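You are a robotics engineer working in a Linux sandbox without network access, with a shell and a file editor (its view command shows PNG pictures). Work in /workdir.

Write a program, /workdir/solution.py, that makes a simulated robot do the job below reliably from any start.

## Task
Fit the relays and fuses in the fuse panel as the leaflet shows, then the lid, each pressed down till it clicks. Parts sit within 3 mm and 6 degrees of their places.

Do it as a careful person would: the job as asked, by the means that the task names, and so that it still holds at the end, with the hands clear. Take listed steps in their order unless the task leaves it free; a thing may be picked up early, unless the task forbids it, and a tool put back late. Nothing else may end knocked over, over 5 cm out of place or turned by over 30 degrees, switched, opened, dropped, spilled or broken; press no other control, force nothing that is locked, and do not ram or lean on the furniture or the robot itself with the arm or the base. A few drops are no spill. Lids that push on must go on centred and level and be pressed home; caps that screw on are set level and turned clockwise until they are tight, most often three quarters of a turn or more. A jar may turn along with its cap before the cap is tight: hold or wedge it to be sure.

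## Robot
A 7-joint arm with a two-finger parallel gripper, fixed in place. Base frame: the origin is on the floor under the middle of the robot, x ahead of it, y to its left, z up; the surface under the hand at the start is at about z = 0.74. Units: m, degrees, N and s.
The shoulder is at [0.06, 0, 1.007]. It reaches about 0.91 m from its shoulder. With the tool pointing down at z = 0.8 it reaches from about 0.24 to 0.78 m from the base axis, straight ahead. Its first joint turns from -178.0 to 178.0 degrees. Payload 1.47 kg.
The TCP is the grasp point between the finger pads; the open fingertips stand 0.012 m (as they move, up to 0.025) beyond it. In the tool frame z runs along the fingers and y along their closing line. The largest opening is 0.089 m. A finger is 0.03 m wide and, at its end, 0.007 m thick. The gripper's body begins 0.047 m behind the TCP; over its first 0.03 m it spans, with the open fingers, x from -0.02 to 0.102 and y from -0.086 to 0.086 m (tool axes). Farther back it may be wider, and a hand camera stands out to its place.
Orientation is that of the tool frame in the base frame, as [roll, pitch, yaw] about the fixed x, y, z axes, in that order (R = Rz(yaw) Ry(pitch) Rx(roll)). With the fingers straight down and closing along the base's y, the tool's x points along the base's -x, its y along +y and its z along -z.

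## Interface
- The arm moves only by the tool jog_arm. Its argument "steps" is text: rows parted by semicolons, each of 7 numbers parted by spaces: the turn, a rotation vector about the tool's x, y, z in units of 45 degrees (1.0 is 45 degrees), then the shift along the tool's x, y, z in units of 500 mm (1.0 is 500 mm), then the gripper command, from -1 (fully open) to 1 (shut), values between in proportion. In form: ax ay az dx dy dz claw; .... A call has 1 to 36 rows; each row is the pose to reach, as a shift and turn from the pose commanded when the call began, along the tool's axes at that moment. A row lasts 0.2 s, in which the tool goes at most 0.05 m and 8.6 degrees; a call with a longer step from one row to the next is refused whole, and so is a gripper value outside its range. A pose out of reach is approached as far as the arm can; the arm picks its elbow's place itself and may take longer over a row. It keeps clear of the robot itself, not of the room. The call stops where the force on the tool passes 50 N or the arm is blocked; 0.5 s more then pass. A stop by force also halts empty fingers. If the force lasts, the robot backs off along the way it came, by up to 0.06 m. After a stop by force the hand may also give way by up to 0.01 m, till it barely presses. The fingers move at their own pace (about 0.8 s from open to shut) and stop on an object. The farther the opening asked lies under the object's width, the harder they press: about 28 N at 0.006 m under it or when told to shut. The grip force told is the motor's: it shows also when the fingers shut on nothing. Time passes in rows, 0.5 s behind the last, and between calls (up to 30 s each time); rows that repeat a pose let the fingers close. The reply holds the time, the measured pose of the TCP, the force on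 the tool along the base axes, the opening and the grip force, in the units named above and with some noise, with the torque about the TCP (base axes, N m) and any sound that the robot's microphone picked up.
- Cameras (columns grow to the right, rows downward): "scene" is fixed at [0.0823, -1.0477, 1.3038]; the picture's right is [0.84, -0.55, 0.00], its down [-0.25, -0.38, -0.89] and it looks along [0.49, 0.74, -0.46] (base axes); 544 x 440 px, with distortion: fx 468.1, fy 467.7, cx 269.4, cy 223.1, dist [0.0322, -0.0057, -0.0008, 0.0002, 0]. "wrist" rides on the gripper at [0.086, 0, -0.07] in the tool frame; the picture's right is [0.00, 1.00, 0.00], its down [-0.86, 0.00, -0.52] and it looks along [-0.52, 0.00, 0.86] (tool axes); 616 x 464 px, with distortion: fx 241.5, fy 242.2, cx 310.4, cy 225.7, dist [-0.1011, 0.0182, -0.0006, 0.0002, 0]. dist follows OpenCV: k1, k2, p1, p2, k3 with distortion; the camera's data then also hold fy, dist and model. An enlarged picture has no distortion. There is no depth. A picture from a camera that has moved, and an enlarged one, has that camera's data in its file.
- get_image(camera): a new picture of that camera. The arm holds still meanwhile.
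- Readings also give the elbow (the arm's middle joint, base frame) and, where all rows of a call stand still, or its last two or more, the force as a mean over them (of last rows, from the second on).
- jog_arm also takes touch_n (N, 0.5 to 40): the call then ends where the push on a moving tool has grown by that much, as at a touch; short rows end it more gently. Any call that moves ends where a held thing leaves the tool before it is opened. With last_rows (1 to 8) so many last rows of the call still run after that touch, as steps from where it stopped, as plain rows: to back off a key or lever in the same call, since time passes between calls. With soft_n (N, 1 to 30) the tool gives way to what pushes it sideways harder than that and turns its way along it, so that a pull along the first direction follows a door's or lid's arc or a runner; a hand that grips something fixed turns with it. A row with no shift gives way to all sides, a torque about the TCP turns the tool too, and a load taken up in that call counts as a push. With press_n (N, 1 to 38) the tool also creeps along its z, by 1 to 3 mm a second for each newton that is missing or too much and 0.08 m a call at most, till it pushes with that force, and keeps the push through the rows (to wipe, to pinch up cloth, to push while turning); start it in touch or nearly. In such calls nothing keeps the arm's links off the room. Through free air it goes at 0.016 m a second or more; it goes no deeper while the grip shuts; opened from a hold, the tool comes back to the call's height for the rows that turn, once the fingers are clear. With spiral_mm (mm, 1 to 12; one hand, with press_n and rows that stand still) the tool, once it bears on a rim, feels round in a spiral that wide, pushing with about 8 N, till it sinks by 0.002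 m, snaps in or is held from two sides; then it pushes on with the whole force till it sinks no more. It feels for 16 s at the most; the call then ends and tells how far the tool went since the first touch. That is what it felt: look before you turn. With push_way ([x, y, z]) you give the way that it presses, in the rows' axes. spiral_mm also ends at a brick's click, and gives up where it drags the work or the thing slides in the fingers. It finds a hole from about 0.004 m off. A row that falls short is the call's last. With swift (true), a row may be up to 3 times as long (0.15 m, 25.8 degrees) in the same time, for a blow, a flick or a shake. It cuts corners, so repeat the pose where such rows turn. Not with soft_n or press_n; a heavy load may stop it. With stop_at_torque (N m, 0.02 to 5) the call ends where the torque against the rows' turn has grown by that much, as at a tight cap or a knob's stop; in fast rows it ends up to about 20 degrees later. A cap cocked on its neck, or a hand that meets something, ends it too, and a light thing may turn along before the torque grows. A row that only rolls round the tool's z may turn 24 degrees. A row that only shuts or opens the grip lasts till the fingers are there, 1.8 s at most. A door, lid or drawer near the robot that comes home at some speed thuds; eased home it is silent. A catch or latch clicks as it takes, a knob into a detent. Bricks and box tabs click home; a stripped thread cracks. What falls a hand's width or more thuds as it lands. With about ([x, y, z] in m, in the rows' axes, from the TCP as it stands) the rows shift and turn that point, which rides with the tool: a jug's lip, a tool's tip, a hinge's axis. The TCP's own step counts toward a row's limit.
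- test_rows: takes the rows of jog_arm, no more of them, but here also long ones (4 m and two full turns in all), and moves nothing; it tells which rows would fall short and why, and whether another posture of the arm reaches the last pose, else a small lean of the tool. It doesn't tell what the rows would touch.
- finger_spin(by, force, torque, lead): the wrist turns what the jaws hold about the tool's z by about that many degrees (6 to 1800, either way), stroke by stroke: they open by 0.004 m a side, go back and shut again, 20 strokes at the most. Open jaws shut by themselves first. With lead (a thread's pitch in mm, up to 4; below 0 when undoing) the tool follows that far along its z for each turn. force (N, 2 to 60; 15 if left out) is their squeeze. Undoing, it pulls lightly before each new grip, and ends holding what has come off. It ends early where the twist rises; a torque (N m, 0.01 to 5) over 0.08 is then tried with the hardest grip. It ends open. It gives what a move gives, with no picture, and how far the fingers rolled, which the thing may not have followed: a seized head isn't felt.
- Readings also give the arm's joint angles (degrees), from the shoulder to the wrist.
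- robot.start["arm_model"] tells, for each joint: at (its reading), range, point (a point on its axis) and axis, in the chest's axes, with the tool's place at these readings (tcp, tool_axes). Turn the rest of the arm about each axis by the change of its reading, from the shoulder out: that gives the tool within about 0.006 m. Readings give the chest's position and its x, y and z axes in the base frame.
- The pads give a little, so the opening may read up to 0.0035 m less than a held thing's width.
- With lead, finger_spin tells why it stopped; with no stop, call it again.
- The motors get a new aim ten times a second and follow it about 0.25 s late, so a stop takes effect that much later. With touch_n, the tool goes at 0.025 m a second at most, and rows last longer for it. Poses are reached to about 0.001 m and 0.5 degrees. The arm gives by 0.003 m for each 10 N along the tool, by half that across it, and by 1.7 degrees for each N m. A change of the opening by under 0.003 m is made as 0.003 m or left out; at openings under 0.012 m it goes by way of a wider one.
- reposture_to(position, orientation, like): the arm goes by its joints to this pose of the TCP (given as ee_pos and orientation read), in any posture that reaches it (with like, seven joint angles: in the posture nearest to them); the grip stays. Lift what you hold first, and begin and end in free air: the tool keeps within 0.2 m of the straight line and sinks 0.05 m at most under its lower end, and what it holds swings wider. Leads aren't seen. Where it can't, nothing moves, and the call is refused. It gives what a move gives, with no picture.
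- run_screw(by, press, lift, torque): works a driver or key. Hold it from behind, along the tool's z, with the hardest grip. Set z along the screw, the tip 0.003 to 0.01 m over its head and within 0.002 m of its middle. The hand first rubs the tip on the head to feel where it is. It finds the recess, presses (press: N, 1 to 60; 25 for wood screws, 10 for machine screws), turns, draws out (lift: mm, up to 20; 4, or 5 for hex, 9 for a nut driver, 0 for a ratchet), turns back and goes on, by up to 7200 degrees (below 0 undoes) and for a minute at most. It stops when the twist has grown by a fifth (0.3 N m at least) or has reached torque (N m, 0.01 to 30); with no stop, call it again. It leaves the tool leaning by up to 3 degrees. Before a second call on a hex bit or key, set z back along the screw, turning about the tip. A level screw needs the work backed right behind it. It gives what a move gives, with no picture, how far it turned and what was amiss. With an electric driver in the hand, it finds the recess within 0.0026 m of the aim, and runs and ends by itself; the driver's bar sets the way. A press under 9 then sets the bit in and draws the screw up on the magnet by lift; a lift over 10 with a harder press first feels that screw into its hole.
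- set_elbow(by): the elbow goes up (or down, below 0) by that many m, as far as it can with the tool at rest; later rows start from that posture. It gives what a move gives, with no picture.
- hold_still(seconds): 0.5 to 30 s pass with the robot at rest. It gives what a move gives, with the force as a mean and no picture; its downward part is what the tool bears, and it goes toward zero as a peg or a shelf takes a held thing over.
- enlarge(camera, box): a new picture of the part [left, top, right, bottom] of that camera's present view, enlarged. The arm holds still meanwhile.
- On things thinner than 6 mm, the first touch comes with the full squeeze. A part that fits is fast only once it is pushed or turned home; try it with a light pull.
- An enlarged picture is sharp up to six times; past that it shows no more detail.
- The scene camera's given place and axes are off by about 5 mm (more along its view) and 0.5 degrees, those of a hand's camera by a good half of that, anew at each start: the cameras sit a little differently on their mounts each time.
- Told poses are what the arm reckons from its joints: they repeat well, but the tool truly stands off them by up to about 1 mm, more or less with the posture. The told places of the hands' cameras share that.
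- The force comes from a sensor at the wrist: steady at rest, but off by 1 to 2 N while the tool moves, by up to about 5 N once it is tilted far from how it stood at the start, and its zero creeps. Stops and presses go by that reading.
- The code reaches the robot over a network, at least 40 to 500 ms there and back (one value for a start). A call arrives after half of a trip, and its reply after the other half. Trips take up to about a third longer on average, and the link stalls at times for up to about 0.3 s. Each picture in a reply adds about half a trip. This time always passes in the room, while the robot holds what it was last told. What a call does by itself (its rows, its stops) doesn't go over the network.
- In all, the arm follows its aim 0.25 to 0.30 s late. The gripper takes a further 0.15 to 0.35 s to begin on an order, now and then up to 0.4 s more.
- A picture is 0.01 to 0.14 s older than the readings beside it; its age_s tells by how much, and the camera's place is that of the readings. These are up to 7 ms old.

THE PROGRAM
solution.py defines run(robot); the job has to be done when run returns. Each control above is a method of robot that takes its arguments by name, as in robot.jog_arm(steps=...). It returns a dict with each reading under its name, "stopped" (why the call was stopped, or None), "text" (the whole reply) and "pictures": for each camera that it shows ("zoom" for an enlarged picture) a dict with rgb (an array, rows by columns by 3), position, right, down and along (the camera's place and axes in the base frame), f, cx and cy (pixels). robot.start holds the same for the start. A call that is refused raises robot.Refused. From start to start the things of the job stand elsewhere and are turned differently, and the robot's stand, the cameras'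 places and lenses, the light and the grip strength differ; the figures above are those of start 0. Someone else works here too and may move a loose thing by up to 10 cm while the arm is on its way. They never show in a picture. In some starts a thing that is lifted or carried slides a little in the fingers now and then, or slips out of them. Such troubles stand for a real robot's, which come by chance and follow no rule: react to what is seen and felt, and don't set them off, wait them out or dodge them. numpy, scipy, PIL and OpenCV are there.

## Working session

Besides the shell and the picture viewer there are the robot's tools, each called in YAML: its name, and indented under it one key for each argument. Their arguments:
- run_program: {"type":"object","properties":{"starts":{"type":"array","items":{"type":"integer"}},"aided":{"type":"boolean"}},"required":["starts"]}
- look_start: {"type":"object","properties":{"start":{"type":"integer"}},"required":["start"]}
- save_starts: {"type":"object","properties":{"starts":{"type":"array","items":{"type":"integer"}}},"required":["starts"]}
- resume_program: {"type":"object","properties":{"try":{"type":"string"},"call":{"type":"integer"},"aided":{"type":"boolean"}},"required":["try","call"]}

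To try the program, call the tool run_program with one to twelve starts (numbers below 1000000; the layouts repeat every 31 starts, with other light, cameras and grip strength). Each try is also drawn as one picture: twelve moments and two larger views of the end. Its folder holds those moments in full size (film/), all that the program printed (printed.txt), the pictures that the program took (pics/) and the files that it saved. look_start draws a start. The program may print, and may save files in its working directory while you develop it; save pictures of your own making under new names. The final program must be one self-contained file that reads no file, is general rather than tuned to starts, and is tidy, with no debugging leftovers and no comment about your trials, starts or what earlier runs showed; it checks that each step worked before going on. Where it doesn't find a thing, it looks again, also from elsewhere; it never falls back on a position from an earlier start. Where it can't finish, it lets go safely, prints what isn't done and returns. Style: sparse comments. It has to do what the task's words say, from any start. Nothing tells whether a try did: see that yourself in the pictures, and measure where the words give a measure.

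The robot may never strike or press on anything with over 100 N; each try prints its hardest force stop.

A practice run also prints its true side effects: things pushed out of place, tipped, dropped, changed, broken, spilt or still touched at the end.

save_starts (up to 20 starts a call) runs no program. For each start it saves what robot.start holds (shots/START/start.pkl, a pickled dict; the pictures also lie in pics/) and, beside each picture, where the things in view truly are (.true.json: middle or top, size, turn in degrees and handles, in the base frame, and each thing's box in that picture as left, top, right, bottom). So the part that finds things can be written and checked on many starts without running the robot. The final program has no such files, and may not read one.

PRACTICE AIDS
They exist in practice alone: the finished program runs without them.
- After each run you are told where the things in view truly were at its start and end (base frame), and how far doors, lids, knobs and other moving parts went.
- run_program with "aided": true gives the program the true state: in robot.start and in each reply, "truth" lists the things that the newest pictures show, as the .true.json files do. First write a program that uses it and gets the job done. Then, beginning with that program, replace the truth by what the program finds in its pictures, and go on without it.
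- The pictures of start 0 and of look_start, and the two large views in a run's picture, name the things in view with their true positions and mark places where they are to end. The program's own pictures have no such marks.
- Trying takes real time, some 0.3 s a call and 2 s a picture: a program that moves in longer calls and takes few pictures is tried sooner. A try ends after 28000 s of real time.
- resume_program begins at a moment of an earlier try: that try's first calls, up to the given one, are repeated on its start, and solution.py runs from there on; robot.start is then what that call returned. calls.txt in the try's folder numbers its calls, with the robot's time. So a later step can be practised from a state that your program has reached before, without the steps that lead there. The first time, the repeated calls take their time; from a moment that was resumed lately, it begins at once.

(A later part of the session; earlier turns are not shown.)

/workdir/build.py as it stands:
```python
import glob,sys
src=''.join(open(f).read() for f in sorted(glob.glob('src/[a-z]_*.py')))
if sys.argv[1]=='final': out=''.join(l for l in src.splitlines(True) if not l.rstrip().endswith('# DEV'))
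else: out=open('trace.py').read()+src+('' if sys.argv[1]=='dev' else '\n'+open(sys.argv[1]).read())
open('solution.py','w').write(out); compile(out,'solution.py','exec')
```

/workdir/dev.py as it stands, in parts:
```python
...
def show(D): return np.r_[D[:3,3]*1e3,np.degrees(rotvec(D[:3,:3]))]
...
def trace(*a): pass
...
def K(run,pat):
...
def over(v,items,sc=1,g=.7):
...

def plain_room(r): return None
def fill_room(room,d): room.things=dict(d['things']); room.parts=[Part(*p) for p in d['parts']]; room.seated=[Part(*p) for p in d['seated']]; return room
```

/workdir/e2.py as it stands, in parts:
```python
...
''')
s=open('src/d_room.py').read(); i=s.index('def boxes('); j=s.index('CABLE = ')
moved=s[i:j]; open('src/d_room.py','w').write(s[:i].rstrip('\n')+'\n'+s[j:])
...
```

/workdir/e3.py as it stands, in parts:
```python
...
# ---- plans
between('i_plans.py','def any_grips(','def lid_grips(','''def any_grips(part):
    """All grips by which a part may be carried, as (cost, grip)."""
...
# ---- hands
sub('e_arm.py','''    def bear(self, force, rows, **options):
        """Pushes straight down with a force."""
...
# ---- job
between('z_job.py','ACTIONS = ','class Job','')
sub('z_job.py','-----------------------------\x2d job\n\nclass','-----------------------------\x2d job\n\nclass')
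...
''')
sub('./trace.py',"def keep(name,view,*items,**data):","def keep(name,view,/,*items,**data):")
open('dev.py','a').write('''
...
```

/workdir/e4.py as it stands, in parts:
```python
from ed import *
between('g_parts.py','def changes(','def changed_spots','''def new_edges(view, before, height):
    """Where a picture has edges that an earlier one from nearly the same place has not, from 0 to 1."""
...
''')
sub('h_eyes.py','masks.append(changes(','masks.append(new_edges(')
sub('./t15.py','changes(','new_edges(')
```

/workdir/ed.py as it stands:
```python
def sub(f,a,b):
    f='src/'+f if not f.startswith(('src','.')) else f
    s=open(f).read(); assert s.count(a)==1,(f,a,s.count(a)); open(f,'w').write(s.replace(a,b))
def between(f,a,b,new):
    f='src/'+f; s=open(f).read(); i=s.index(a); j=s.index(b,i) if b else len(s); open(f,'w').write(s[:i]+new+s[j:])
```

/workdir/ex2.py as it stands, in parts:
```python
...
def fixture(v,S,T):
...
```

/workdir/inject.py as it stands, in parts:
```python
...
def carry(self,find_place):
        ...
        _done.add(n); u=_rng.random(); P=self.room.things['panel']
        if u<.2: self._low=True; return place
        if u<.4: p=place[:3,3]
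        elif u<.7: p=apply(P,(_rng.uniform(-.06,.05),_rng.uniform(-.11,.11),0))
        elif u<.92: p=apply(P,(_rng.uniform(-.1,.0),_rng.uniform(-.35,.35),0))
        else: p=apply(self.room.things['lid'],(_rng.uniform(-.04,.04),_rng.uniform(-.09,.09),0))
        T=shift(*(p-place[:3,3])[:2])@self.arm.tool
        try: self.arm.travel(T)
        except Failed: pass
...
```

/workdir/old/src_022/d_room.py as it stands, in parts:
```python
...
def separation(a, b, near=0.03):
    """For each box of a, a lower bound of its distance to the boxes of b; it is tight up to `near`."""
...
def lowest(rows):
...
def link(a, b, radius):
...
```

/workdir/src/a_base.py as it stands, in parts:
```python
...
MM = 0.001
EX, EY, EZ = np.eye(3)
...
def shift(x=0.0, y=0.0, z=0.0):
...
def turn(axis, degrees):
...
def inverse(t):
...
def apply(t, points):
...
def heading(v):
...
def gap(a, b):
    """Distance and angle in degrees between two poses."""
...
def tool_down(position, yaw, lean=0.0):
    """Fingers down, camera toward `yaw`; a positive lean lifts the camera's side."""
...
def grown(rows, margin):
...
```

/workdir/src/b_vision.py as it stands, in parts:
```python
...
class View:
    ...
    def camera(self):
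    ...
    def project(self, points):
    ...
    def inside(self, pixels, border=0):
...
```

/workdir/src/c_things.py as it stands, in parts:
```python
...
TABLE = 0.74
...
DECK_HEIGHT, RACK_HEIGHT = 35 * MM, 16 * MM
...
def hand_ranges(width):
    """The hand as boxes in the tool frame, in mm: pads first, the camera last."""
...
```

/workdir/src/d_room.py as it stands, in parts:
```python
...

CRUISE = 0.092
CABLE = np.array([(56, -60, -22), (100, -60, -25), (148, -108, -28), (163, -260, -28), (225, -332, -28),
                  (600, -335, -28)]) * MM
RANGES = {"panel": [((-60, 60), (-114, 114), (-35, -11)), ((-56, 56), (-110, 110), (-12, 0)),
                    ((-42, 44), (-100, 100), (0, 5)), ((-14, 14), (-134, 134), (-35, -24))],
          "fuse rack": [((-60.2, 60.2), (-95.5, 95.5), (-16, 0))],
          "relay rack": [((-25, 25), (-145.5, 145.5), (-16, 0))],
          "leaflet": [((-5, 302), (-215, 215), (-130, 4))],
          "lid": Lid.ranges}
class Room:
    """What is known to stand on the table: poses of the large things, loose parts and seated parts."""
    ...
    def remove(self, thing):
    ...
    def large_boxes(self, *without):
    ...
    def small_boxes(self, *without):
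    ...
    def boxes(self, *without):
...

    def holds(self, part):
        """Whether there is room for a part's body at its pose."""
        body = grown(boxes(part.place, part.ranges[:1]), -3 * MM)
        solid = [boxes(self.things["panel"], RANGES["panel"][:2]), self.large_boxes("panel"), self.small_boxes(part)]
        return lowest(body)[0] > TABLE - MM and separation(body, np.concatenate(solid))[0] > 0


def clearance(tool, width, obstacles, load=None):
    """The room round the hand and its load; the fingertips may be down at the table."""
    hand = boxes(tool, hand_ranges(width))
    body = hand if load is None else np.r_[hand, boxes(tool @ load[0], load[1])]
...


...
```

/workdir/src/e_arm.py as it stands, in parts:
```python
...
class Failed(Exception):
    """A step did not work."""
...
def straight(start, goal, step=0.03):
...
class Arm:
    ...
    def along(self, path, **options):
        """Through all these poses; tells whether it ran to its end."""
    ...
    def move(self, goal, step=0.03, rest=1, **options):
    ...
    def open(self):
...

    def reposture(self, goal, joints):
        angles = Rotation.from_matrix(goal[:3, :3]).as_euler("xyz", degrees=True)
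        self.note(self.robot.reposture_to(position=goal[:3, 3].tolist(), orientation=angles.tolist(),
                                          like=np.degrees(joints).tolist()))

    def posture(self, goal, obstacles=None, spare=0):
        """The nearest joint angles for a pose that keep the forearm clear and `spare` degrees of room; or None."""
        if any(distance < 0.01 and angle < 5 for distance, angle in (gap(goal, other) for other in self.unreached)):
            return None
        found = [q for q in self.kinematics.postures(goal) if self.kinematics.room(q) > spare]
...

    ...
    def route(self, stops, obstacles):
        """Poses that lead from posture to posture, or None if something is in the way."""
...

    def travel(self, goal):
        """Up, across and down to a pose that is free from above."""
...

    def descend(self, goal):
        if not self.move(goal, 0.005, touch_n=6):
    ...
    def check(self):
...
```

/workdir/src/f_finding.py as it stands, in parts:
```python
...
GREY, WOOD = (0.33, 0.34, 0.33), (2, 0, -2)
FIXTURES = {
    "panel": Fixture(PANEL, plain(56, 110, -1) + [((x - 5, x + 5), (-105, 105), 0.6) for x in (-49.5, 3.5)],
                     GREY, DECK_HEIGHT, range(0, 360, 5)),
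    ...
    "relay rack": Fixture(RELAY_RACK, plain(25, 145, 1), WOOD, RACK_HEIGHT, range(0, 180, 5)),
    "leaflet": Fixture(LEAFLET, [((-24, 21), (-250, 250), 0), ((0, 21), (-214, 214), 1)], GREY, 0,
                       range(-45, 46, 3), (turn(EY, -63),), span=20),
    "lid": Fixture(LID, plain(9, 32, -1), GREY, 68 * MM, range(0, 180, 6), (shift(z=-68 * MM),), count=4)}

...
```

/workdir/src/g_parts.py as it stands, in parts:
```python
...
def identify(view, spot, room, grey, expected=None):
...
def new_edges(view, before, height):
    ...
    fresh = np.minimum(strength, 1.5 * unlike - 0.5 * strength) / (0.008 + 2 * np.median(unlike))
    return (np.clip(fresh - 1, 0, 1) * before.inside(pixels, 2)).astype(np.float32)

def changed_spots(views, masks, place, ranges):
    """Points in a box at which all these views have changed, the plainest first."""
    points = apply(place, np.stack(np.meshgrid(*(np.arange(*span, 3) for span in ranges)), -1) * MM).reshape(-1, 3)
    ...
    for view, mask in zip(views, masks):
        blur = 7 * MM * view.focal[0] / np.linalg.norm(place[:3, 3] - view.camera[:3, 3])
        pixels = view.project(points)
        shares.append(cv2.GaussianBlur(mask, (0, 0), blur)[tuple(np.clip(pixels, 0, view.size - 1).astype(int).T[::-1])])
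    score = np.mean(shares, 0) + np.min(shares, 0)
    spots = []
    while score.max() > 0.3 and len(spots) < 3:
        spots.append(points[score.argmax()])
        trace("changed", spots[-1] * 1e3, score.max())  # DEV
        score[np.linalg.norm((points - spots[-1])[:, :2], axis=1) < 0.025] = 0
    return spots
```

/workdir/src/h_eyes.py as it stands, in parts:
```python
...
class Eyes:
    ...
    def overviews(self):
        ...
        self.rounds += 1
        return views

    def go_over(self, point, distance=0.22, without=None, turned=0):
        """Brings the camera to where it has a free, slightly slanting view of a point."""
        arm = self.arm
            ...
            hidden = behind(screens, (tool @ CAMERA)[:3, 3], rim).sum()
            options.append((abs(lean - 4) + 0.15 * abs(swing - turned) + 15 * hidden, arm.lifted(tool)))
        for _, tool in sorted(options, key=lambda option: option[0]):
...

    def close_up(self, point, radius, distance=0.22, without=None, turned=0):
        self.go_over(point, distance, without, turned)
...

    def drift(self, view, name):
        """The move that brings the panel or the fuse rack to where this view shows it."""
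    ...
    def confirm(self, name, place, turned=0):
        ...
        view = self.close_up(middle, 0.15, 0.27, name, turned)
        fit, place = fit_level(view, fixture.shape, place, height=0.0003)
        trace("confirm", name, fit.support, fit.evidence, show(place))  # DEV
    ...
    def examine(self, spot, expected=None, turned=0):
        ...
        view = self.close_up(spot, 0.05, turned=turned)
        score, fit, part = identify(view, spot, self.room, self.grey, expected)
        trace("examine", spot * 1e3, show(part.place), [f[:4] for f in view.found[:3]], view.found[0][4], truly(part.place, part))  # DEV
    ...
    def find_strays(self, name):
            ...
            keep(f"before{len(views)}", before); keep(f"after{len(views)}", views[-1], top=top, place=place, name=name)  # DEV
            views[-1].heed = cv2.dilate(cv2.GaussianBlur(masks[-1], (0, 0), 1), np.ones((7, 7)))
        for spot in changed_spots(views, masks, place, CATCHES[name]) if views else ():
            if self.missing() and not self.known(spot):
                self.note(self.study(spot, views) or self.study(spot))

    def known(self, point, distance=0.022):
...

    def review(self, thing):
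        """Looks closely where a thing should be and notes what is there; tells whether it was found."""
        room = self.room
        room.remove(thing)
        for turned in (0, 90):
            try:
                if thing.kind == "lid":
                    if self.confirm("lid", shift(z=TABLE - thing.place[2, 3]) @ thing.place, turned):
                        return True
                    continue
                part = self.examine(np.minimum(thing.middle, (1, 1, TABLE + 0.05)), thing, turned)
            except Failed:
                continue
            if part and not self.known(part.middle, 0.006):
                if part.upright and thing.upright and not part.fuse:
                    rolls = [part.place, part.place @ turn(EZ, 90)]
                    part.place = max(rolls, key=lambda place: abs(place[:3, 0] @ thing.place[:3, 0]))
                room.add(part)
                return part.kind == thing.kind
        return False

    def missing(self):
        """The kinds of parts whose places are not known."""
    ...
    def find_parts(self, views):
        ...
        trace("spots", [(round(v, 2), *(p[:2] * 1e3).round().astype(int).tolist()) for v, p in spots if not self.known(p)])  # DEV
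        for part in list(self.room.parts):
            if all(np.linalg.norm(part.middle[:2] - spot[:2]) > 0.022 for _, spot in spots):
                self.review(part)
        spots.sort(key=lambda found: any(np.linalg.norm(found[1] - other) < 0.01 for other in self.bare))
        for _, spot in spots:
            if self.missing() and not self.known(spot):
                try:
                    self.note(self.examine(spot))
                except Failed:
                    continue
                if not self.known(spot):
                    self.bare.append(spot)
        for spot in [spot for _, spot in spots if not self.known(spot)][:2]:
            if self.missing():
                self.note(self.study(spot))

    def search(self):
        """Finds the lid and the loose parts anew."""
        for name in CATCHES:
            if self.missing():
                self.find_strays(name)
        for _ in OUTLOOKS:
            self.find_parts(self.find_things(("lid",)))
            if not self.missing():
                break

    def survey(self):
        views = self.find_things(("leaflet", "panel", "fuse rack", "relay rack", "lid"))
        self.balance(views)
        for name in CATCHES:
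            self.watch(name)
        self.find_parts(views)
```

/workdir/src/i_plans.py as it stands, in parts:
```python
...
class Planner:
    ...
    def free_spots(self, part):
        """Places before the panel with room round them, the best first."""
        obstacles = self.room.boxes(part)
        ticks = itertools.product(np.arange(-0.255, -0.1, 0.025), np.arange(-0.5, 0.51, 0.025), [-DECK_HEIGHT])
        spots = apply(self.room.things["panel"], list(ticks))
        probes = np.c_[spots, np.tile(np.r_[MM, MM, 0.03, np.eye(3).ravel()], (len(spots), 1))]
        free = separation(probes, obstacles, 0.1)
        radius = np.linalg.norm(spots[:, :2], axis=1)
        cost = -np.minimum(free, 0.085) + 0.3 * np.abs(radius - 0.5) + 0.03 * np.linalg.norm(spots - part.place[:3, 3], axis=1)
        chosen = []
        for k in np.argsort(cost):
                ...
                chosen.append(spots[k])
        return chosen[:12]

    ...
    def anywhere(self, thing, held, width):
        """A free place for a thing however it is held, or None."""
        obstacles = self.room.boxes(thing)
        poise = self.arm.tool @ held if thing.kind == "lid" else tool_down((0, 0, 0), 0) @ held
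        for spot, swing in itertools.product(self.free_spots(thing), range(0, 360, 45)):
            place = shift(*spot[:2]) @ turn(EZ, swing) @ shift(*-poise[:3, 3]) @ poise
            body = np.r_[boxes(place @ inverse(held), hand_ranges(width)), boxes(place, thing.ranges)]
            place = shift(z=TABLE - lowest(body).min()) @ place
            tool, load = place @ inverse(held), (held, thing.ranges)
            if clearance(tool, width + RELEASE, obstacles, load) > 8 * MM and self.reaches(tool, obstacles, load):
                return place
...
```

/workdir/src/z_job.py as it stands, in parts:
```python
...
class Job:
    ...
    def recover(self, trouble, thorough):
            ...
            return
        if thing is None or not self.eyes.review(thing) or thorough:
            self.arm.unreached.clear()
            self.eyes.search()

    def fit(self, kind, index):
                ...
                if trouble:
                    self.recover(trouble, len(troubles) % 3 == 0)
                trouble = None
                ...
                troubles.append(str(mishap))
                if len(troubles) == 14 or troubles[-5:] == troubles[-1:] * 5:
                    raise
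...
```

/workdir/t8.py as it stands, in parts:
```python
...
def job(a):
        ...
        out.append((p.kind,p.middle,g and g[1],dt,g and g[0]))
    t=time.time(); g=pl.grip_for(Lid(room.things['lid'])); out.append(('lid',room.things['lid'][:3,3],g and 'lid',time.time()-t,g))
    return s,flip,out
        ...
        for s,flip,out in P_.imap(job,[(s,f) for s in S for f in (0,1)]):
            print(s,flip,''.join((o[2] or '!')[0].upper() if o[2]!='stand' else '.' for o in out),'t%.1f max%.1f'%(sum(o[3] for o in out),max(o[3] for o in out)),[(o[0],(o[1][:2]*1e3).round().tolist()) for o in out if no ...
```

View /workdir/v/a.png

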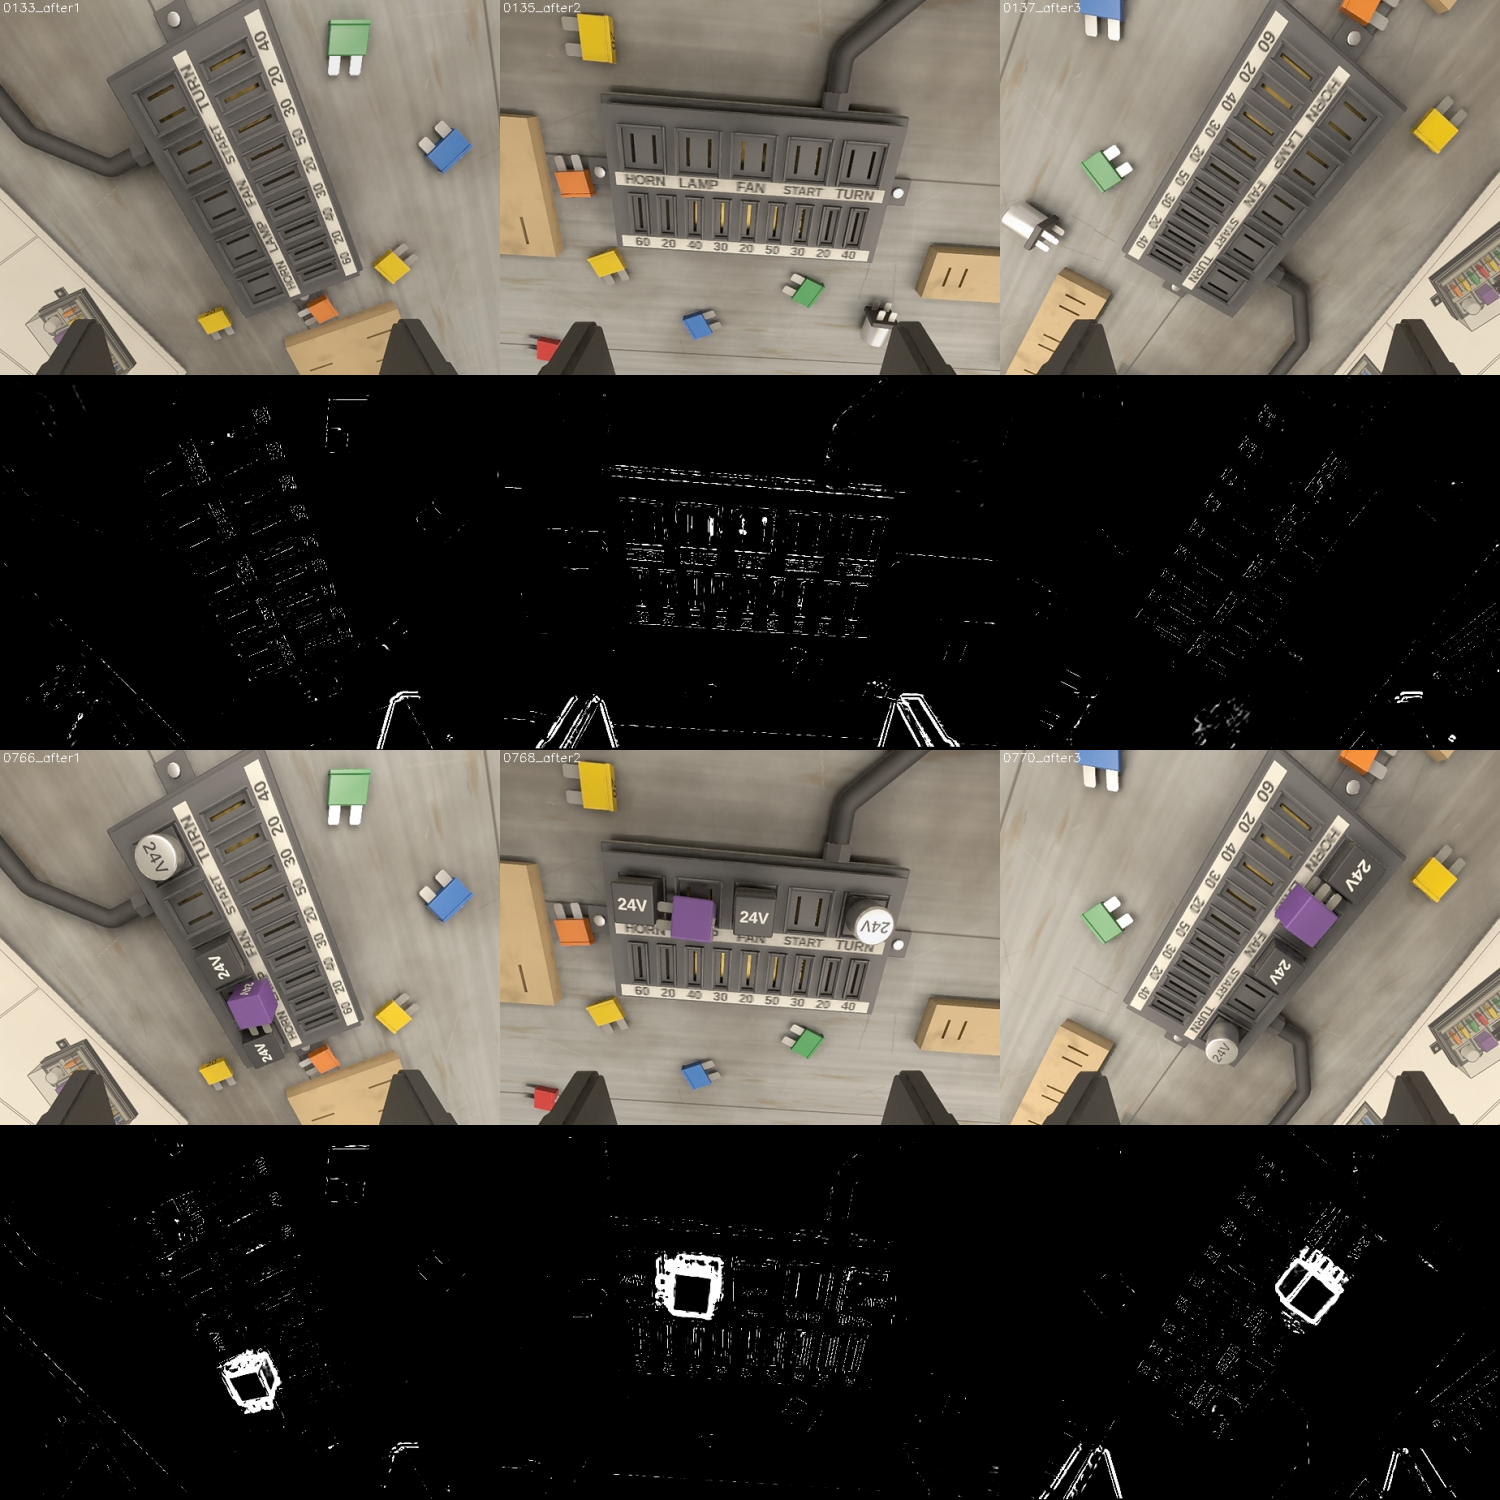

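```bash
cd /workdir && cat > e5.py <<'E'
from ed import *
sub('g_parts.py','''    return (np.clip(fresh - 1, 0, 1) * before.inside(pixels, 2)).astype(np.float32)''','''    return cv2.medianBlur((np.clip(fresh - 1, 0, 1) * before.inside(pixels, 2)).astype(np.float32), 5)''')
sub('g_parts.py','blur = 7 * MM','blur = 10 * MM')
sub('g_parts.py','''    score = np.mean(shares, 0) + np.min(shares, 0)
    spots = []
    while score.max() > 0.3 and len(spots) < 3:''','''    score = np.mean(shares, 0) + np.median(shares, 0) + np.min(shares, 0)
    spots = []
    while score.max() > 0.12 and len(spots) < 2:''')
sub('g_parts.py','axis=1) < 0.025] = 0','axis=1) < 0.03] = 0')
sub('g_parts.py','''    """Points in a box at which all these views have changed, the plainest first."""''','''    """Points in a box round which these views show new edges, the plainest first."""''')
sub('g_parts.py','''cv2.GaussianBlur(mask, (0, 0), blur)''','''cv2.GaussianBlur(mask, (0, 0), blur, borderType=cv2.BORDER_CONSTANT)''')
E
python3 e5.py; cat > t16.py <<'E'
from t15 import *
import dev,time
dev.trace=lambda *a: print('   ',*a)
for run in sys.argv[1:]:
  for i,c in enumerate(cases(run)):
    d=c[0][2]; print(run,i,c[0][0].name[-16:-11],d['name'])
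    changed_spots([v for v,b,_ in c],[new_edges(v,b,d['top'][2]) for v,b,_ in c],d['place'],CATCHES[d['name']])
E
python3 t16.py 025_start4 025_start6 | head -70
```

```text
025_start4 0 k0133 panel
025_start4 1 k0168 lid
    changed [ 638.48 -312.52  802.55] 0.24677303
025_start4 2 k0574 panel
025_start4 3 k0597 lid
    changed [ 603.73 -238.38  826.55] 0.4414612
025_start4 4 k0766 panel
    changed [633.47 104.37 745.01] 1.6422613
    changed [618.46  77.38 781.01] 0.9139146
025_start6 0 k0202 panel
    changed [524.42  29.11 822.94] 0.30282578
    changed [524.47  -0.89 822.94] 0.26147184
025_start6 1 k0233 lid
025_start6 2 k0389 panel
025_start6 3 k0423 lid
    changed [ 641.5  -201.52  826.28] 0.13988546
025_start6 4 k0574 panel
    changed [527.2  182.11 744.94] 0.96888196
    changed [545.24 158.14 789.94] 0.86125004
025_start6 5 k0598 lid
    changed [ 641.5  -201.52  826.28] 0.14061418
025_start6 6 k0693 panel
    changed [527.2  182.11 744.94] 0.9870739
    changed [545.24 158.14 786.94] 0.8774352
025_start6 7 k0718 lid
    changed [ 638.67 -202.5   823.28] 0.12980032
025_start6 8 k0980 panel
    changed [527.2  182.11 744.94] 0.9869354
    changed [545.24 158.14 786.94] 0.8695024
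025_start6 9 k0996 lid
    changed [ 638.67 -202.5   826.28] 0.13114458
025_start6 10 k1261 panel
    changed [527.2  182.11 744.94] 0.97084075
    changed [545.24 158.14 786.94] 0.8584905
025_start6 11 k1277 lid
    changed [ 641.5  -201.52  826.28] 0.14450416
025_start6 12 k1526 panel
    changed [527.2  182.11 744.94] 0.9803641
    changed [545.24 158.14 789.94] 0.8723054
025_start6 13 k1540 lid
    changed [ 641.5  -201.52  826.28] 0.14156774
025_start6 14 k1811 panel
    changed [527.2  182.11 744.94] 0.97355
    changed [545.24 158.14 789.94] 0.8541187
025_start6 15 k1834 lid
    changed [ 638.67 -202.5   823.28] 0.14427191
```

```bash
cd /workdir && sed -i 's/blur = 10 \* MM/blur = 15 * MM/' src/g_parts.py && python3 t16.py 025_start4 025_start6 | head -22; python3 t15.py 025_start6 0 4 >/dev/null
```

```text
025_start4 0 k0133 panel
025_start4 1 k0168 lid
    changed [ 638.48 -312.52  802.55] 0.15879372
025_start4 2 k0574 panel
025_start4 3 k0597 lid
    changed [ 603.73 -238.38  826.55] 0.4857712
    changed [ 601.99 -268.33  826.55] 0.12788382
025_start4 4 k0766 panel
    changed [630.47 104.37 757.01] 1.198094
    changed [630.45  74.37 781.01] 0.69830424
025_start6 0 k0202 panel
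    changed [524.45  11.11 822.94] 0.35154033
    changed [524.41  41.11 822.94] 0.31527513
025_start6 1 k0233 lid
025_start6 2 k0389 panel
025_start6 3 k0423 lid
025_start6 4 k0574 panel
    changed [527.2  185.11 744.94] 0.72213566
    changed [545.23 161.14 783.94] 0.6246282
025_start6 5 k0598 lid
025_start6 6 k0693 panel
    changed [530.2  185.12 744.94] 0.7275478
```

View /workdir/v/a.png

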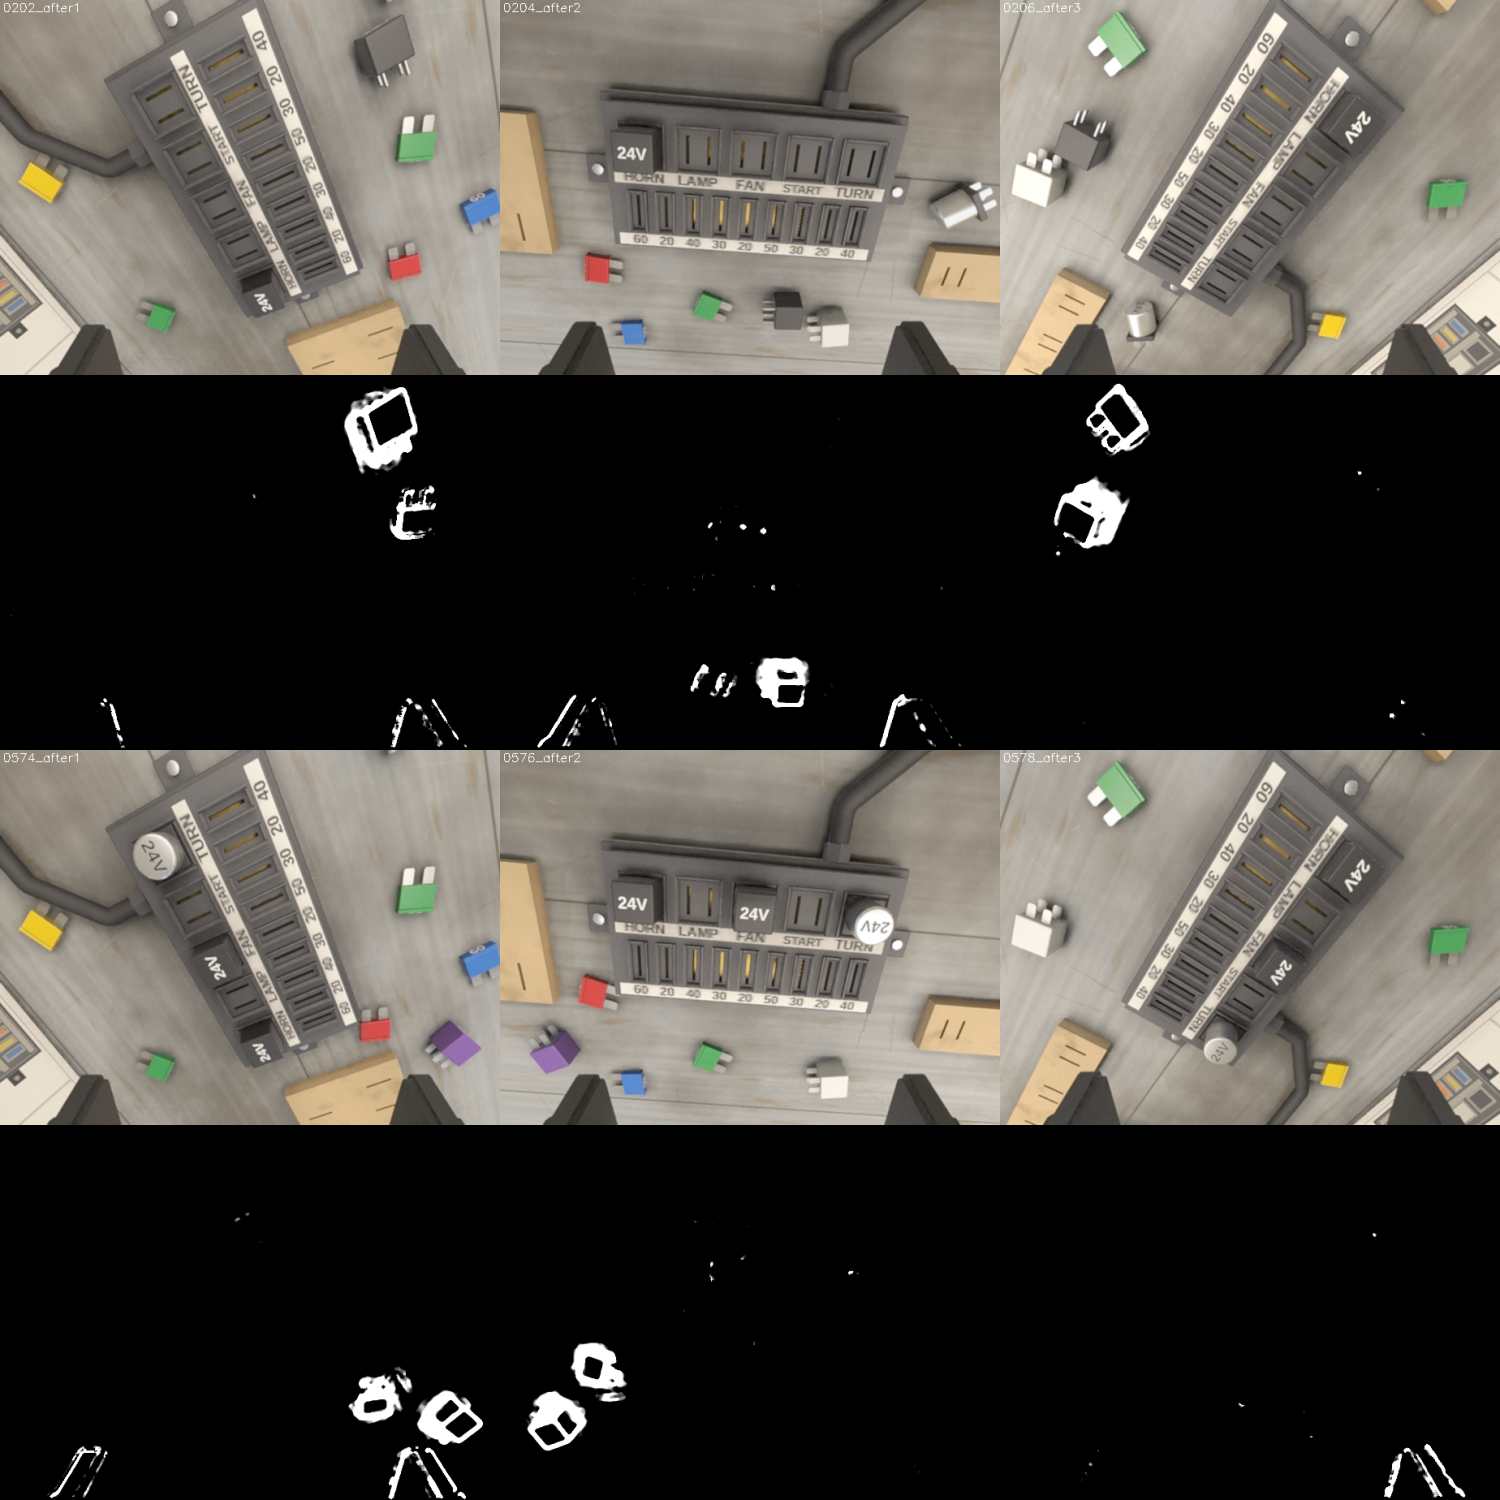

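```bash
cd /workdir && cat > t17.py <<'E'
from t15 import *
c=cases('025_start4')[4]
for v,b,d in c:
    m=new_edges(v,b,d['top'][2]); g=cv2.GaussianBlur(m,(0,0),15*MM*v.focal[0]/.29)
    p=np.array(np.unravel_index(g.argmax(),g.shape)[::-1],float)
    print(v.camera[:3,3]*1e3,p,g.max(),v.project(np.array([.622,.092,.792])),v.project(np.array([.630,.104,.757])),v.focal)
E
python3 t17.py
```

```text
[ 571.83  -19.64 1043.23] [309. 303.] 0.40107998 [313.06 310.73] [309.78 307.34] [429.3 429.3]
[ 684.99   55.81 1042.14] [227. 182.] 0.4517574 [240.21 211.31] [229.58 184.36] [429. 429.]
[ 562.39  116.23 1042.05] [393. 183.] 0.4228521 [373.29 203.22] [387.74 183.02] [427.3 427.3]
```

```bash
cd /workdir && cat > e6.py <<'E'
from ed import *
# low carrying
sub('d_room.py','CRUISE = 0.092\n','CRUISE, SKIM = 0.092, 0.03\n')
between('d_room.py','    def holds(','\n\ndef clearance','''    def holds(self, part):
        """Whether a part has room at its pose, and something to rest on."""
        whole = boxes(part.place, part.ranges)
        solid = np.r_[boxes(self.things["panel"], RANGES["panel"][:2]), self.large_boxes("panel"), self.small_boxes(part)]
        body = grown(whole[:1], -3 * MM)
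        return (lowest(body)[0] > TABLE - MM and separation(body, solid)[0] > 0
                and min(lowest(whole).min() - TABLE, separation(whole, self.boxes(part)).min()) < 3 * MM)
''')
between('d_room.py','def clearance(',None,'''def hand_boxes(tool, width, load=None):
    """The hand's boxes, and after them those of its load."""
    hand = boxes(tool, hand_ranges(width))
    return hand if load is None else np.r_[hand, boxes(tool @ load[0], load[1])]


def clearance(tool, width, obstacles, load=None):
    """The room round the hand and its load; the fingertips may be down at the table."""
    return min(separation(hand_boxes(tool, width, load), obstacles).min(), lowest(hand_boxes(tool, width)[4:]).min() - TABLE)


def lifted(tool, load=None):
    """The same pose, raised till the hand and its load pass over the things on the table."""
    return shift(z=max(TABLE + CRUISE - lowest(hand_boxes(tool, 0.03, load)).min(), 0)) @ tool
''')
between('e_arm.py','    def travel(','    def descend(','''    def lowered(self, path, obstacles):
        """A path no higher than need be, so that a load cannot fall far."""
        drops = np.zeros(len(path))
        for k, tool in enumerate(path):
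            forearm = link(apply(tool, (0, 0, -0.2)), apply(tool, (0, 0, -0.28)), 0.06)
            body = np.r_[hand_boxes(tool, self.width, self.load), [forearm]]
            body[:, 2] -= 6 * MM
            while lowest(body).min() > TABLE + SKIM and separation(body, obstacles).min() > 15 * MM:
                body[:, 2] -= 6 * MM
                drops[k] += 6 * MM
        rows = np.arange(len(path))
        drops = (drops + 0.015 * np.maximum(np.abs(rows[:, None] - rows) - 2, 0)).min(1)
        return [shift(z=-drop) @ tool for drop, tool in zip(drops, path)]

    def at(self, goal):
        distance, angle = gap(self.tool, goal)
        return distance < 4 * MM and angle < 3

    def travel(self, goal):
        """Up, across and down to a pose that is free from above; a load stays as low as it may."""
        obstacles = self.room.boxes()
        top = self.lifted(goal)
        if not self.load and gap(self.lifted(self.tool), self.tool)[0] > 2 * MM:
            self.move(self.lifted(self.tool), rest=0)
            self.check()
        end = self.posture(top, obstacles)
        if end is None:
            raise Failed("a pose is out of reach")
        bearing = heading(goal[:3, 3] + self.tool[:3, 3])
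        detour = self.posture(turn(EZ, bearing) @ tool_down((0.42, 0, TABLE + 0.2), 0))
        path = self.route([self.joints, end], obstacles)
        if path is None and detour is not None:
            path = self.route([self.joints, detour, end], obstacles)
        if path is None:
            self.unreached.append(top)
            raise Failed("the way is blocked")
        path = [self.lifted(self.tool)] + path[1:-1]
        path += straight(path[-1], top, 0.04)
        if self.load:
            path = self.lowered(path, obstacles)
            trace("heights", np.array([lowest(hand_boxes(p, self.width, self.load)[-2:]).min() - TABLE for p in path])[::2] * 1e3)  # DEV
            self.move(path[0], rest=0)
            self.check()
        self.along([step for a, b in zip([self.tool] + path[1:], path[1:]) for step in straight(a, b, 0.045)] + path[-1:])
        self.check()
        drift = np.degrees(np.abs(self.joints - end).max())
        trace("travel", len(path), "drift", drift, np.degrees(self.joints))  # DEV
        if drift > 25 + 10 * bool(self.load) or not self.at(path[-1]):
            self.move(self.lifted(self.tool), rest=0)
            self.reposture(top, end)
            self.check()
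            if not self.at(top):
                self.unreached.append(top)
                raise Failed("the arm found no way")
        if gap(top, goal)[0] > MM:
            self.descend(goal)

''')
between('e_arm.py','    def reposture(','    def posture(','''    def reposture(self, goal, joints):
        angles = Rotation.from_matrix(goal[:3, :3]).as_euler("xyz", degrees=True)
        try:
            self.note(self.robot.reposture_to(position=goal[:3, 3].tolist(), orientation=angles.tolist(),
                                              like=np.degrees(joints).tolist()))
        except self.robot.Refused:
            self.move(goal)

''')
# staging
between('i_plans.py','        cost = -np.minimum(free, 0.085)','        chosen = []','''        cost = 0.3 * np.abs(radius - 0.5) + 0.08 * np.linalg.norm(spots - part.place[:3, 3], axis=1)
        cost += 0.4 * np.maximum(-0.15 - ticks[:, 0], 0) + 0.4 * np.maximum(np.abs(ticks[:, 1]) - 0.4, 0) - np.minimum(free, 0.07)
''')
sub('i_plans.py','''        ticks = itertools.product(np.arange(-0.255, -0.1, 0.025), np.arange(-0.5, 0.51, 0.025), [-DECK_HEIGHT])
        spots = apply(self.room.things["panel"], list(ticks))
''','''        ticks = np.array(list(itertools.product(np.arange(-0.27, -0.1, 0.02), np.arange(-0.5, 0.51, 0.025), [-DECK_HEIGHT])))
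        spots = apply(self.room.things["panel"], ticks)
''')
sub('i_plans.py','chosen[:12]','chosen[:16]')
sub('i_plans.py','"""Places before the panel with room round them, the best first."""','"""Places before the panel with room round them, well away from the table\'s edge; the best first."""')
sub('i_plans.py','''            body = np.r_[boxes(place @ inverse(held), hand_ranges(width)), boxes(place, thing.ranges)]
            place = shift(z=TABLE - lowest(body).min()) @ place
            tool, load = place @ inverse(held), (held, thing.ranges)
''','''            place = shift(z=TABLE - lowest(hand_boxes(place @ inverse(held), width, load)).min()) @ place
            tool = place @ inverse(held)
''')
sub('i_plans.py',"        obstacles = self.room.boxes(thing)\n        poise","        obstacles, load = self.room.boxes(thing), (held, thing.ranges)\n        poise")

# eyes
sub('h_eyes.py','def go_over(self, point, distance=0.22, without=None, turned=0):\n        """Brings the camera to where it has a free, slightly slanting view of a point."""',
 'def go_over(self, point, distance, without, turned, leaning):\n        """Brings the camera to where it has a free, slanting view of a point, about so turned and leaning."""')
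sub('h_eyes.py','abs(lean - 4) +','abs(lean - leaning) +')
between('h_eyes.py','    def close_up(','    def drift(','''    def close_up(self, point, radius, distance=0.22, without=None, turned=0, leaning=4):
        """An enlarged picture of a point from nearby, or None."""
        try:
            self.go_over(point, distance, without, turned, leaning)
        except Failed:
            return None
        return self.zoom(point, radius, without)

    def around(self, point, radius, distance=0.22, without=None):
        """Pictures of a point from three sides."""
        views = [self.close_up(point, radius, distance, without, *side) for side in ((-60, -8), (0, 50), (60, -8))]
        return [view for view in views if view]

''')
sub('h_eyes.py','''        fit, place = fit_level(view, fixture.shape''','''        if not view:
            return False
        fit, place = fit_level(view, fixture.shape''')
sub('h_eyes.py','''        score, fit, part = identify(''','''        if not view:
            return None
        score, fit, part = identify(''')
sub('h_eyes.py','''                return views
        raise Failed("not found: " + ", ".join(name for name in names if name not in things))
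''','''                break
        return views
''')
sub('h_eyes.py','''            if self.missing() and not self.known(spot):
                self.note(self.study(spot, views) or self.study(spot))
''','''            if self.missing() and not self.known(spot, 0.015):
                self.note(self.study(spot, views) or not self.room.over(name, spot) and self.examine(spot))
''')
sub('h_eyes.py','cv2.dilate(cv2.GaussianBlur(masks[-1], (0, 0), 1), np.ones((7, 7)))','cv2.dilate(masks[-1], np.ones((5, 5)))')
between('h_eyes.py','    def review(','    def missing(','''    def review(self, thing):
        """Looks closely where a thing should be and notes what is there; tells whether it was found."""
        room = self.room
        room.remove(thing)
        if thing.kind == "lid":
            return any(self.confirm("lid", shift(z=TABLE - thing.place[2, 3]) @ thing.place, turned) for turned in (0, 90))
        count = len(room.parts)
        if room.over("panel", thing.middle, 0.01):
            self.find_strays("panel")
        else:
            spot = np.minimum(thing.middle, (1, 1, TABLE + 0.035))
            self.note(self.examine(spot, thing) or self.examine(spot, thing, 90))
        found = [part for part in room.parts[count:] if part.kind == thing.kind]
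        for part in found:
            if part.upright and thing.upright and not part.fuse:
                rolls = [part.place, part.place @ turn(EZ, 90)]
                part.place = max(rolls, key=lambda place: abs(place[:3, 0] @ thing.place[:3, 0]))
        return bool(found)

''')
between('h_eyes.py','        for part in list(self.room.parts):',None,'''        spots.sort(key=lambda found: any(np.linalg.norm(found[1] - other) < 0.01 for other in self.bare))
        for _, spot in spots:
            if self.missing() and not self.known(spot):
                self.note(self.examine(spot))
                if not self.known(spot):
                    self.bare.append(spot)
        for spot in [spot for _, spot in spots if not self.known(spot)][:2]:
            if self.missing():
                self.note(self.study(spot))

    def search(self, afresh=False):
        """Looks for what is missing; if that fails, or `afresh`, it trusts no loose part's place."""
        room = self.room
        for _ in range(len(OUTLOOKS) + 1):
            if afresh:
                room.parts = []
            for name in CATCHES:
                if self.missing():
                    self.find_strays(name)
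            lid = room.things.get("lid")
            if self.missing() or lid is None:
                views = self.find_things(("lid",))
                if lid is not None:
                    room.things.setdefault("lid", lid)
                self.find_parts(views)
            if not self.missing():
                return
            afresh = _ == 1

    def survey(self):
        views = self.find_things(FIXTURES)
        if len(self.room.things) < len(FIXTURES):
            raise Failed("not found: " + ", ".join(name for name in FIXTURES if name not in self.room.things))
        self.balance(views)
        for name in CATCHES:
            self.watch(name)
        self.find_parts(views)
''')
s=open('src/h_eyes.py').read().replace("        for _ in range(len(OUTLOOKS) + 1):","        for attempt in range(len(OUTLOOKS) + 1):").replace("afresh = _ == 1","afresh = attempt == 1").replace('''            for name in CATCHES:
                if self.missing():
                    self.find_strays''','''            for name in CATCHES:
                if self.missing() and (afresh or attempt == 0):
                    self.find_strays'''); open('src/h_eyes.py','w').write(s)
s=open('src/f_finding.py').read()
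i=s.index('    "leaflet": Fixture'); j=s.index('    "lid": Fixture'); L=s[i:j]; s=s[:i]+s[j:]; s=s.replace('FIXTURES = {\n','FIXTURES = {\n'+L); open('src/f_finding.py','w').write(s)
sub('z_job.py','''        if thing is None or not self.eyes.review(thing) or thorough:
            self.arm.unreached.clear()
            self.eyes.search()
''','''        if thorough:
            self.arm.unreached.clear()
            self.eyes.search(afresh=True)
        elif thing is None or not self.eyes.review(thing):
            self.eyes.search()
''')
sub('z_job.py','len(troubles) % 3 == 0','troubles.count(str(trouble)) % 3 == 0')
sub('z_job.py','troubles[-5:] == troubles[-1:] * 5','troubles.count(str(mishap)) == 7')
sub('./trace.py',"def plain_room","def plain_room")
E
python3 e6.py && python3 build.py dev && python3 lint.py; cat > t18.py <<'E'
from dev import *
import dev,sys,time
dev.trace=lambda *a: print('   ',*a)
run,n=sys.argv[1:3]
S=[(v,d) for v,_,d in K(run,n+'_study')]
d=S[0][1]; room=fill_room(Room(),d['room']); t=time.time()
p=make_out([v for v,_ in S],d['spot'],d['families'],room,d['grey']); print(time.time()-t,p and (p.kind,show(p.place)))
E
python3 t18.py 025_start4 0656 | cut -c1-250
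```

```text
undefined set()
attrs {'__dict__'}
unused ['unsnap', '__getattr__']
    make_out [ 547.61 -222.83  770.16] [(242, 'flasher', np.float64(0.93), np.float64(-0.04)), (242, 'flasher', np.float64(0.93), np.float64(-0.04)), (242, 'flasher', np.float64(0.93), np.float64(-0.04))] ((np.float32(96.94105), np.float32(0.0102493)
22.62495493888855 ('flasher', array([ 546.77, -205.99,  770.96,   -5.32, -127.56,  121.97]))
```

```bash
cd /workdir && sed -i "s/(o\[2\] or '!')\[0\].upper()/(o[2] or '!')[0].upper().replace('S','U')/" t8.py && sed -i "s/out.append(('lid',room.things\['lid'\]\[:3,3\],g and 'lid'/out.append(('lid',room.things['lid'][:3,3],g and '_'/" t8.py && time timeout 570 python3 t8.py 2>&1 | cut -c1-120
```

```text
0 0 .....L..L....L_ t3.6 max1.5 []
0 1 ..L.LL.......L_ t4.0 max1.4 []
1 0 ....LLL.L..L.L_ t5.5 max1.8 []
1 1 LLL.....L..LL._ t4.8 max1.4 []
2 0 ..L....L...L.L_ t4.7 max1.4 []
2 1 ...L.L........_ t2.0 max0.3 []
3 0 .......LL.L..._ t3.0 max1.4 []
3 1 L.LL.L....L..._ t3.4 max1.5 []
4 0 ..L...LLL....L_ t3.6 max1.5 []
4 1 .L.....LLL.L.._ t4.9 max1.5 []
5 0 ....L..L....LL_ t5.0 max1.4 []
5 1 ........L...L._ t4.0 max1.5 []
6 0 .LD.L.L......._ t5.0 max3.1 []
6 1 ..D.L..L.....L_ t7.2 max4.1 []
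7 0 ........L....U_ t2.0 max0.3 []
7 1 LL....L....L.U_ t3.4 max1.4 []
8 0 LL.LLLL..L.L.._ t6.8 max1.6 []
8 1 .L..LL..LLL.L._ t6.7 max1.6 []
9 0 ..L..LLL.L...._ t3.4 max1.3 []
9 1 L...LL...L...._ t3.5 max1.5 []
10 0 .L..L.L.....L._ t4.0 max1.7 []
10 1 .L..LL.L......_ t2.6 max0.4 []
11 0 L......LLL...L_ t5.0 max1.5 []
11 1 LL...L.......L_ t3.3 max1.3 []
12 0 L.L..LL.L.L..L_ t6.3 max1.6 []
12 1 LL...LLL......_ t4.1 max1.9 []
13 0 .L.L..LLLL...._ t3.7 max1.4 []
13 1 ..LL..LLLLL..._ t5.3 max1.5 []
14 0 L......LLL...._ t3.6 max1.4 []
14 1 L.L....L.LL..._ t4.7 max1.5 []
15 0 ...LLL.L....LL_ t5.1 max1.8 []
15 1 ..L.LL.L.LL..L_ t7.7 max1.5 []
16 0 .......LLL...._ t3.0 max1.4 []
16 1 .....L.L....L._ t3.5 max1.6 []
17 0 .L..L..L..L..._ t5.9 max2.0 []
17 1 .D.L.LL......._ t6.3 max4.0 []
18 0 !....LLL...L.L_ t10.3 max4.0 [('blue', [627.0, 150.0])]
18 1 !.L.LLL.L...L._ t8.3 max3.6 [('blue', [619.0, 140.0])]
19 0 ..L......L...._ t2.8 max1.4 []
19 1 .LLL.L...LL.L._ t6.3 max1.6 []
20 0 ..LL.LL.....LL_ t5.1 max1.5 []
20 1 L....L..L...LL_ t4.7 max1.5 []
21 0 LLLL.L..L.L..L_ t5.6 max1.5 []
21 1 LL..L.L.L....._ t2.3 max0.4 []
22 0 L..LLL...L.L.._ t5.5 max1.6 []
22 1 ....L......L.._ t3.7 max1.5 []
23 0 ......U......._ t1.1 max0.1 []
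23 1 LL....U....LL._ t4.2 max1.5 []
24 0 .L..L.L.L...L._ t3.6 max1.4 []
24 1 ....L.LL.L.L.L_ t5.8 max1.4 []
25 0 .LL...L......._ t2.3 max0.5 []
25 1 ..L.LLLL......_ t3.1 max1.0 []
26 0 L......L..L..._ t3.0 max1.4 []
26 1 ..L..L..L..L.._ t3.2 max1.4 []
27 0 L..L........L._ t2.9 max1.3 []
27 1 L............L_ t2.6 max1.3 []
28 0 L.LL.LL.L....L_ t8.3 max5.7 []
28 1 ...L.L..L...LL_ t5.7 max2.3 []
29 0 .L...LLL.L...._ t4.4 max1.4 []
29 1 .LLL.....L..L._ t5.1 max1.4 []
30 0 .L.LL...LL..L._ t4.7 max1.5 []
30 1 .....L...L..L._ t4.0 max1.4 []
real	2m21.896s
user	4m24.581s
sys	0m0.694s
```

```bash
cd /workdir && python3 - <<'E'
s=open('inject.py').read()
s=s.replace("""        try: self.arm.travel(T)""","""        try: self.arm.travel(self.arm.lifted(T))""").replace("if u<.2:","if u<.15:").replace("if u<.4:","if u<.35:").replace("elif u<.7:","elif u<.75:").replace("elif u<.92:","elif u<.93:")
open('inject.py','w').write(s)
E
python3 build.py inject.py
```

```text
(no output)
```

run_program:
  starts: [7]
  aided: true

```text
start 7: the program ran to its end; ended at 6065 s after 2480 calls; force stops 1, the hardest at 50 N; side effects: none; picture: runs/026_start7/film.png
truly, at the start (base frame, m): blue sixty amp fuse middle [0.662, 0.386, 0.744], turned 132.0 degrees; yellow twenty amp fuse middle [0.449, 0.205, 0.744], turned 21.0 degrees; orange forty amp fuse middle [0.483, -0.08, 0.744], turned -32.0 degrees; green thirty amp fuse middle [0.483, 0.382, 0.744], turned -81.0 degrees; yellow twenty amp fuse middle [0.428, 0.03, 0.744], turned 149.0 degrees; red fifty amp fuse middle [0.479, 0.116, 0.744], turned 170.0 degrees; green thirty amp fuse middle [0.696, 0.25, 0.744], turned -131.0 degrees; yellow twenty amp fuse middle [0.489, 0.005, 0.744],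 turned 25.0 degrees; orange forty amp fuse middle [0.713, 0.12, 0.744], turned -51.0 degrees; black relay middle [0.369, -0.265, 0.754], turned -2.0 degrees; white relay middle [0.407, -0.367, 0.754], turned 98.0 degrees; black relay middle [0.737, -0.021, 0.754], turned -126.0 degrees; purple relay middle [0.39, -0.449, 0.754], turned -34.0 degrees; flasher relay middle [0.53, -0.37, 0.766], turned -90.0 degrees; panel lid middle [0.7, -0.424, 0.777], turned 153.0 degrees
truly, at the end (base frame, m): blue sixty amp fuse middle [0.662, 0.386, 0.744], turned 132.0 degrees; yellow twenty amp fuse middle [0.579, -0.033, 0.783], turned 78.0 degrees; orange forty amp fuse middle [0.47, -0.082, 0.744], turned -39.0 degrees; green thirty amp fuse middle [0.483, 0.382, 0.744], turned -81.0 degrees; yellow twenty amp fuse middle [0.581, 0.016, 0.779], turned -90.0 degrees; red fifty amp fuse middle [0.479, 0.116, 0.744], turned 170.0 degrees; green thirty amp fuse middle [0.696, 0.25, 0.744], turned -131.0 degrees; yellow twenty amp fuse middle [0.431, -0.25, 0.754], turned -90.0 degrees; orange forty amp fuse middle [0.713, 0.12, 0.744], turned -51.0 degrees; black relay middle [0.632, -0.05, 0.782], turned -90.0 degrees; white relay middle [0.632, -0.009, 0.782], turned -90.0 degrees; black relay middle [0.632, 0.032, 0.782], turned 90.0 degrees; purple relay middle [0.632, -0.091, 0.782], turned 90.0 degrees; flasher relay middle [0.632, -0.132, 0.785], turned -90.0 degrees; panel lid middle [0.7, -0.424, 0.777], turned 153.0 degrees
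trouble: black the black relay has slipped out
trouble: black no black relay is to be seen
trouble: black the black relay has slipped out
trouble: flasher the flasher relay has slipped out
trouble: purple the purple relay has slipped out
trouble: white the white relay has slipped out
trouble: yellow the yellow fuse has slipped out
trouble: yellow the yellow fuse was not gripped
trouble: yellow the yellow fuse has slipped out
trouble: yellow the yellow fuse has slipped out
Stopped: the yellow fuse does not come upright. Not fitted: yellow fuse, green fuse, green fuse, orange fuse, orange fuse, red fuse, blue fuse, lid.
```

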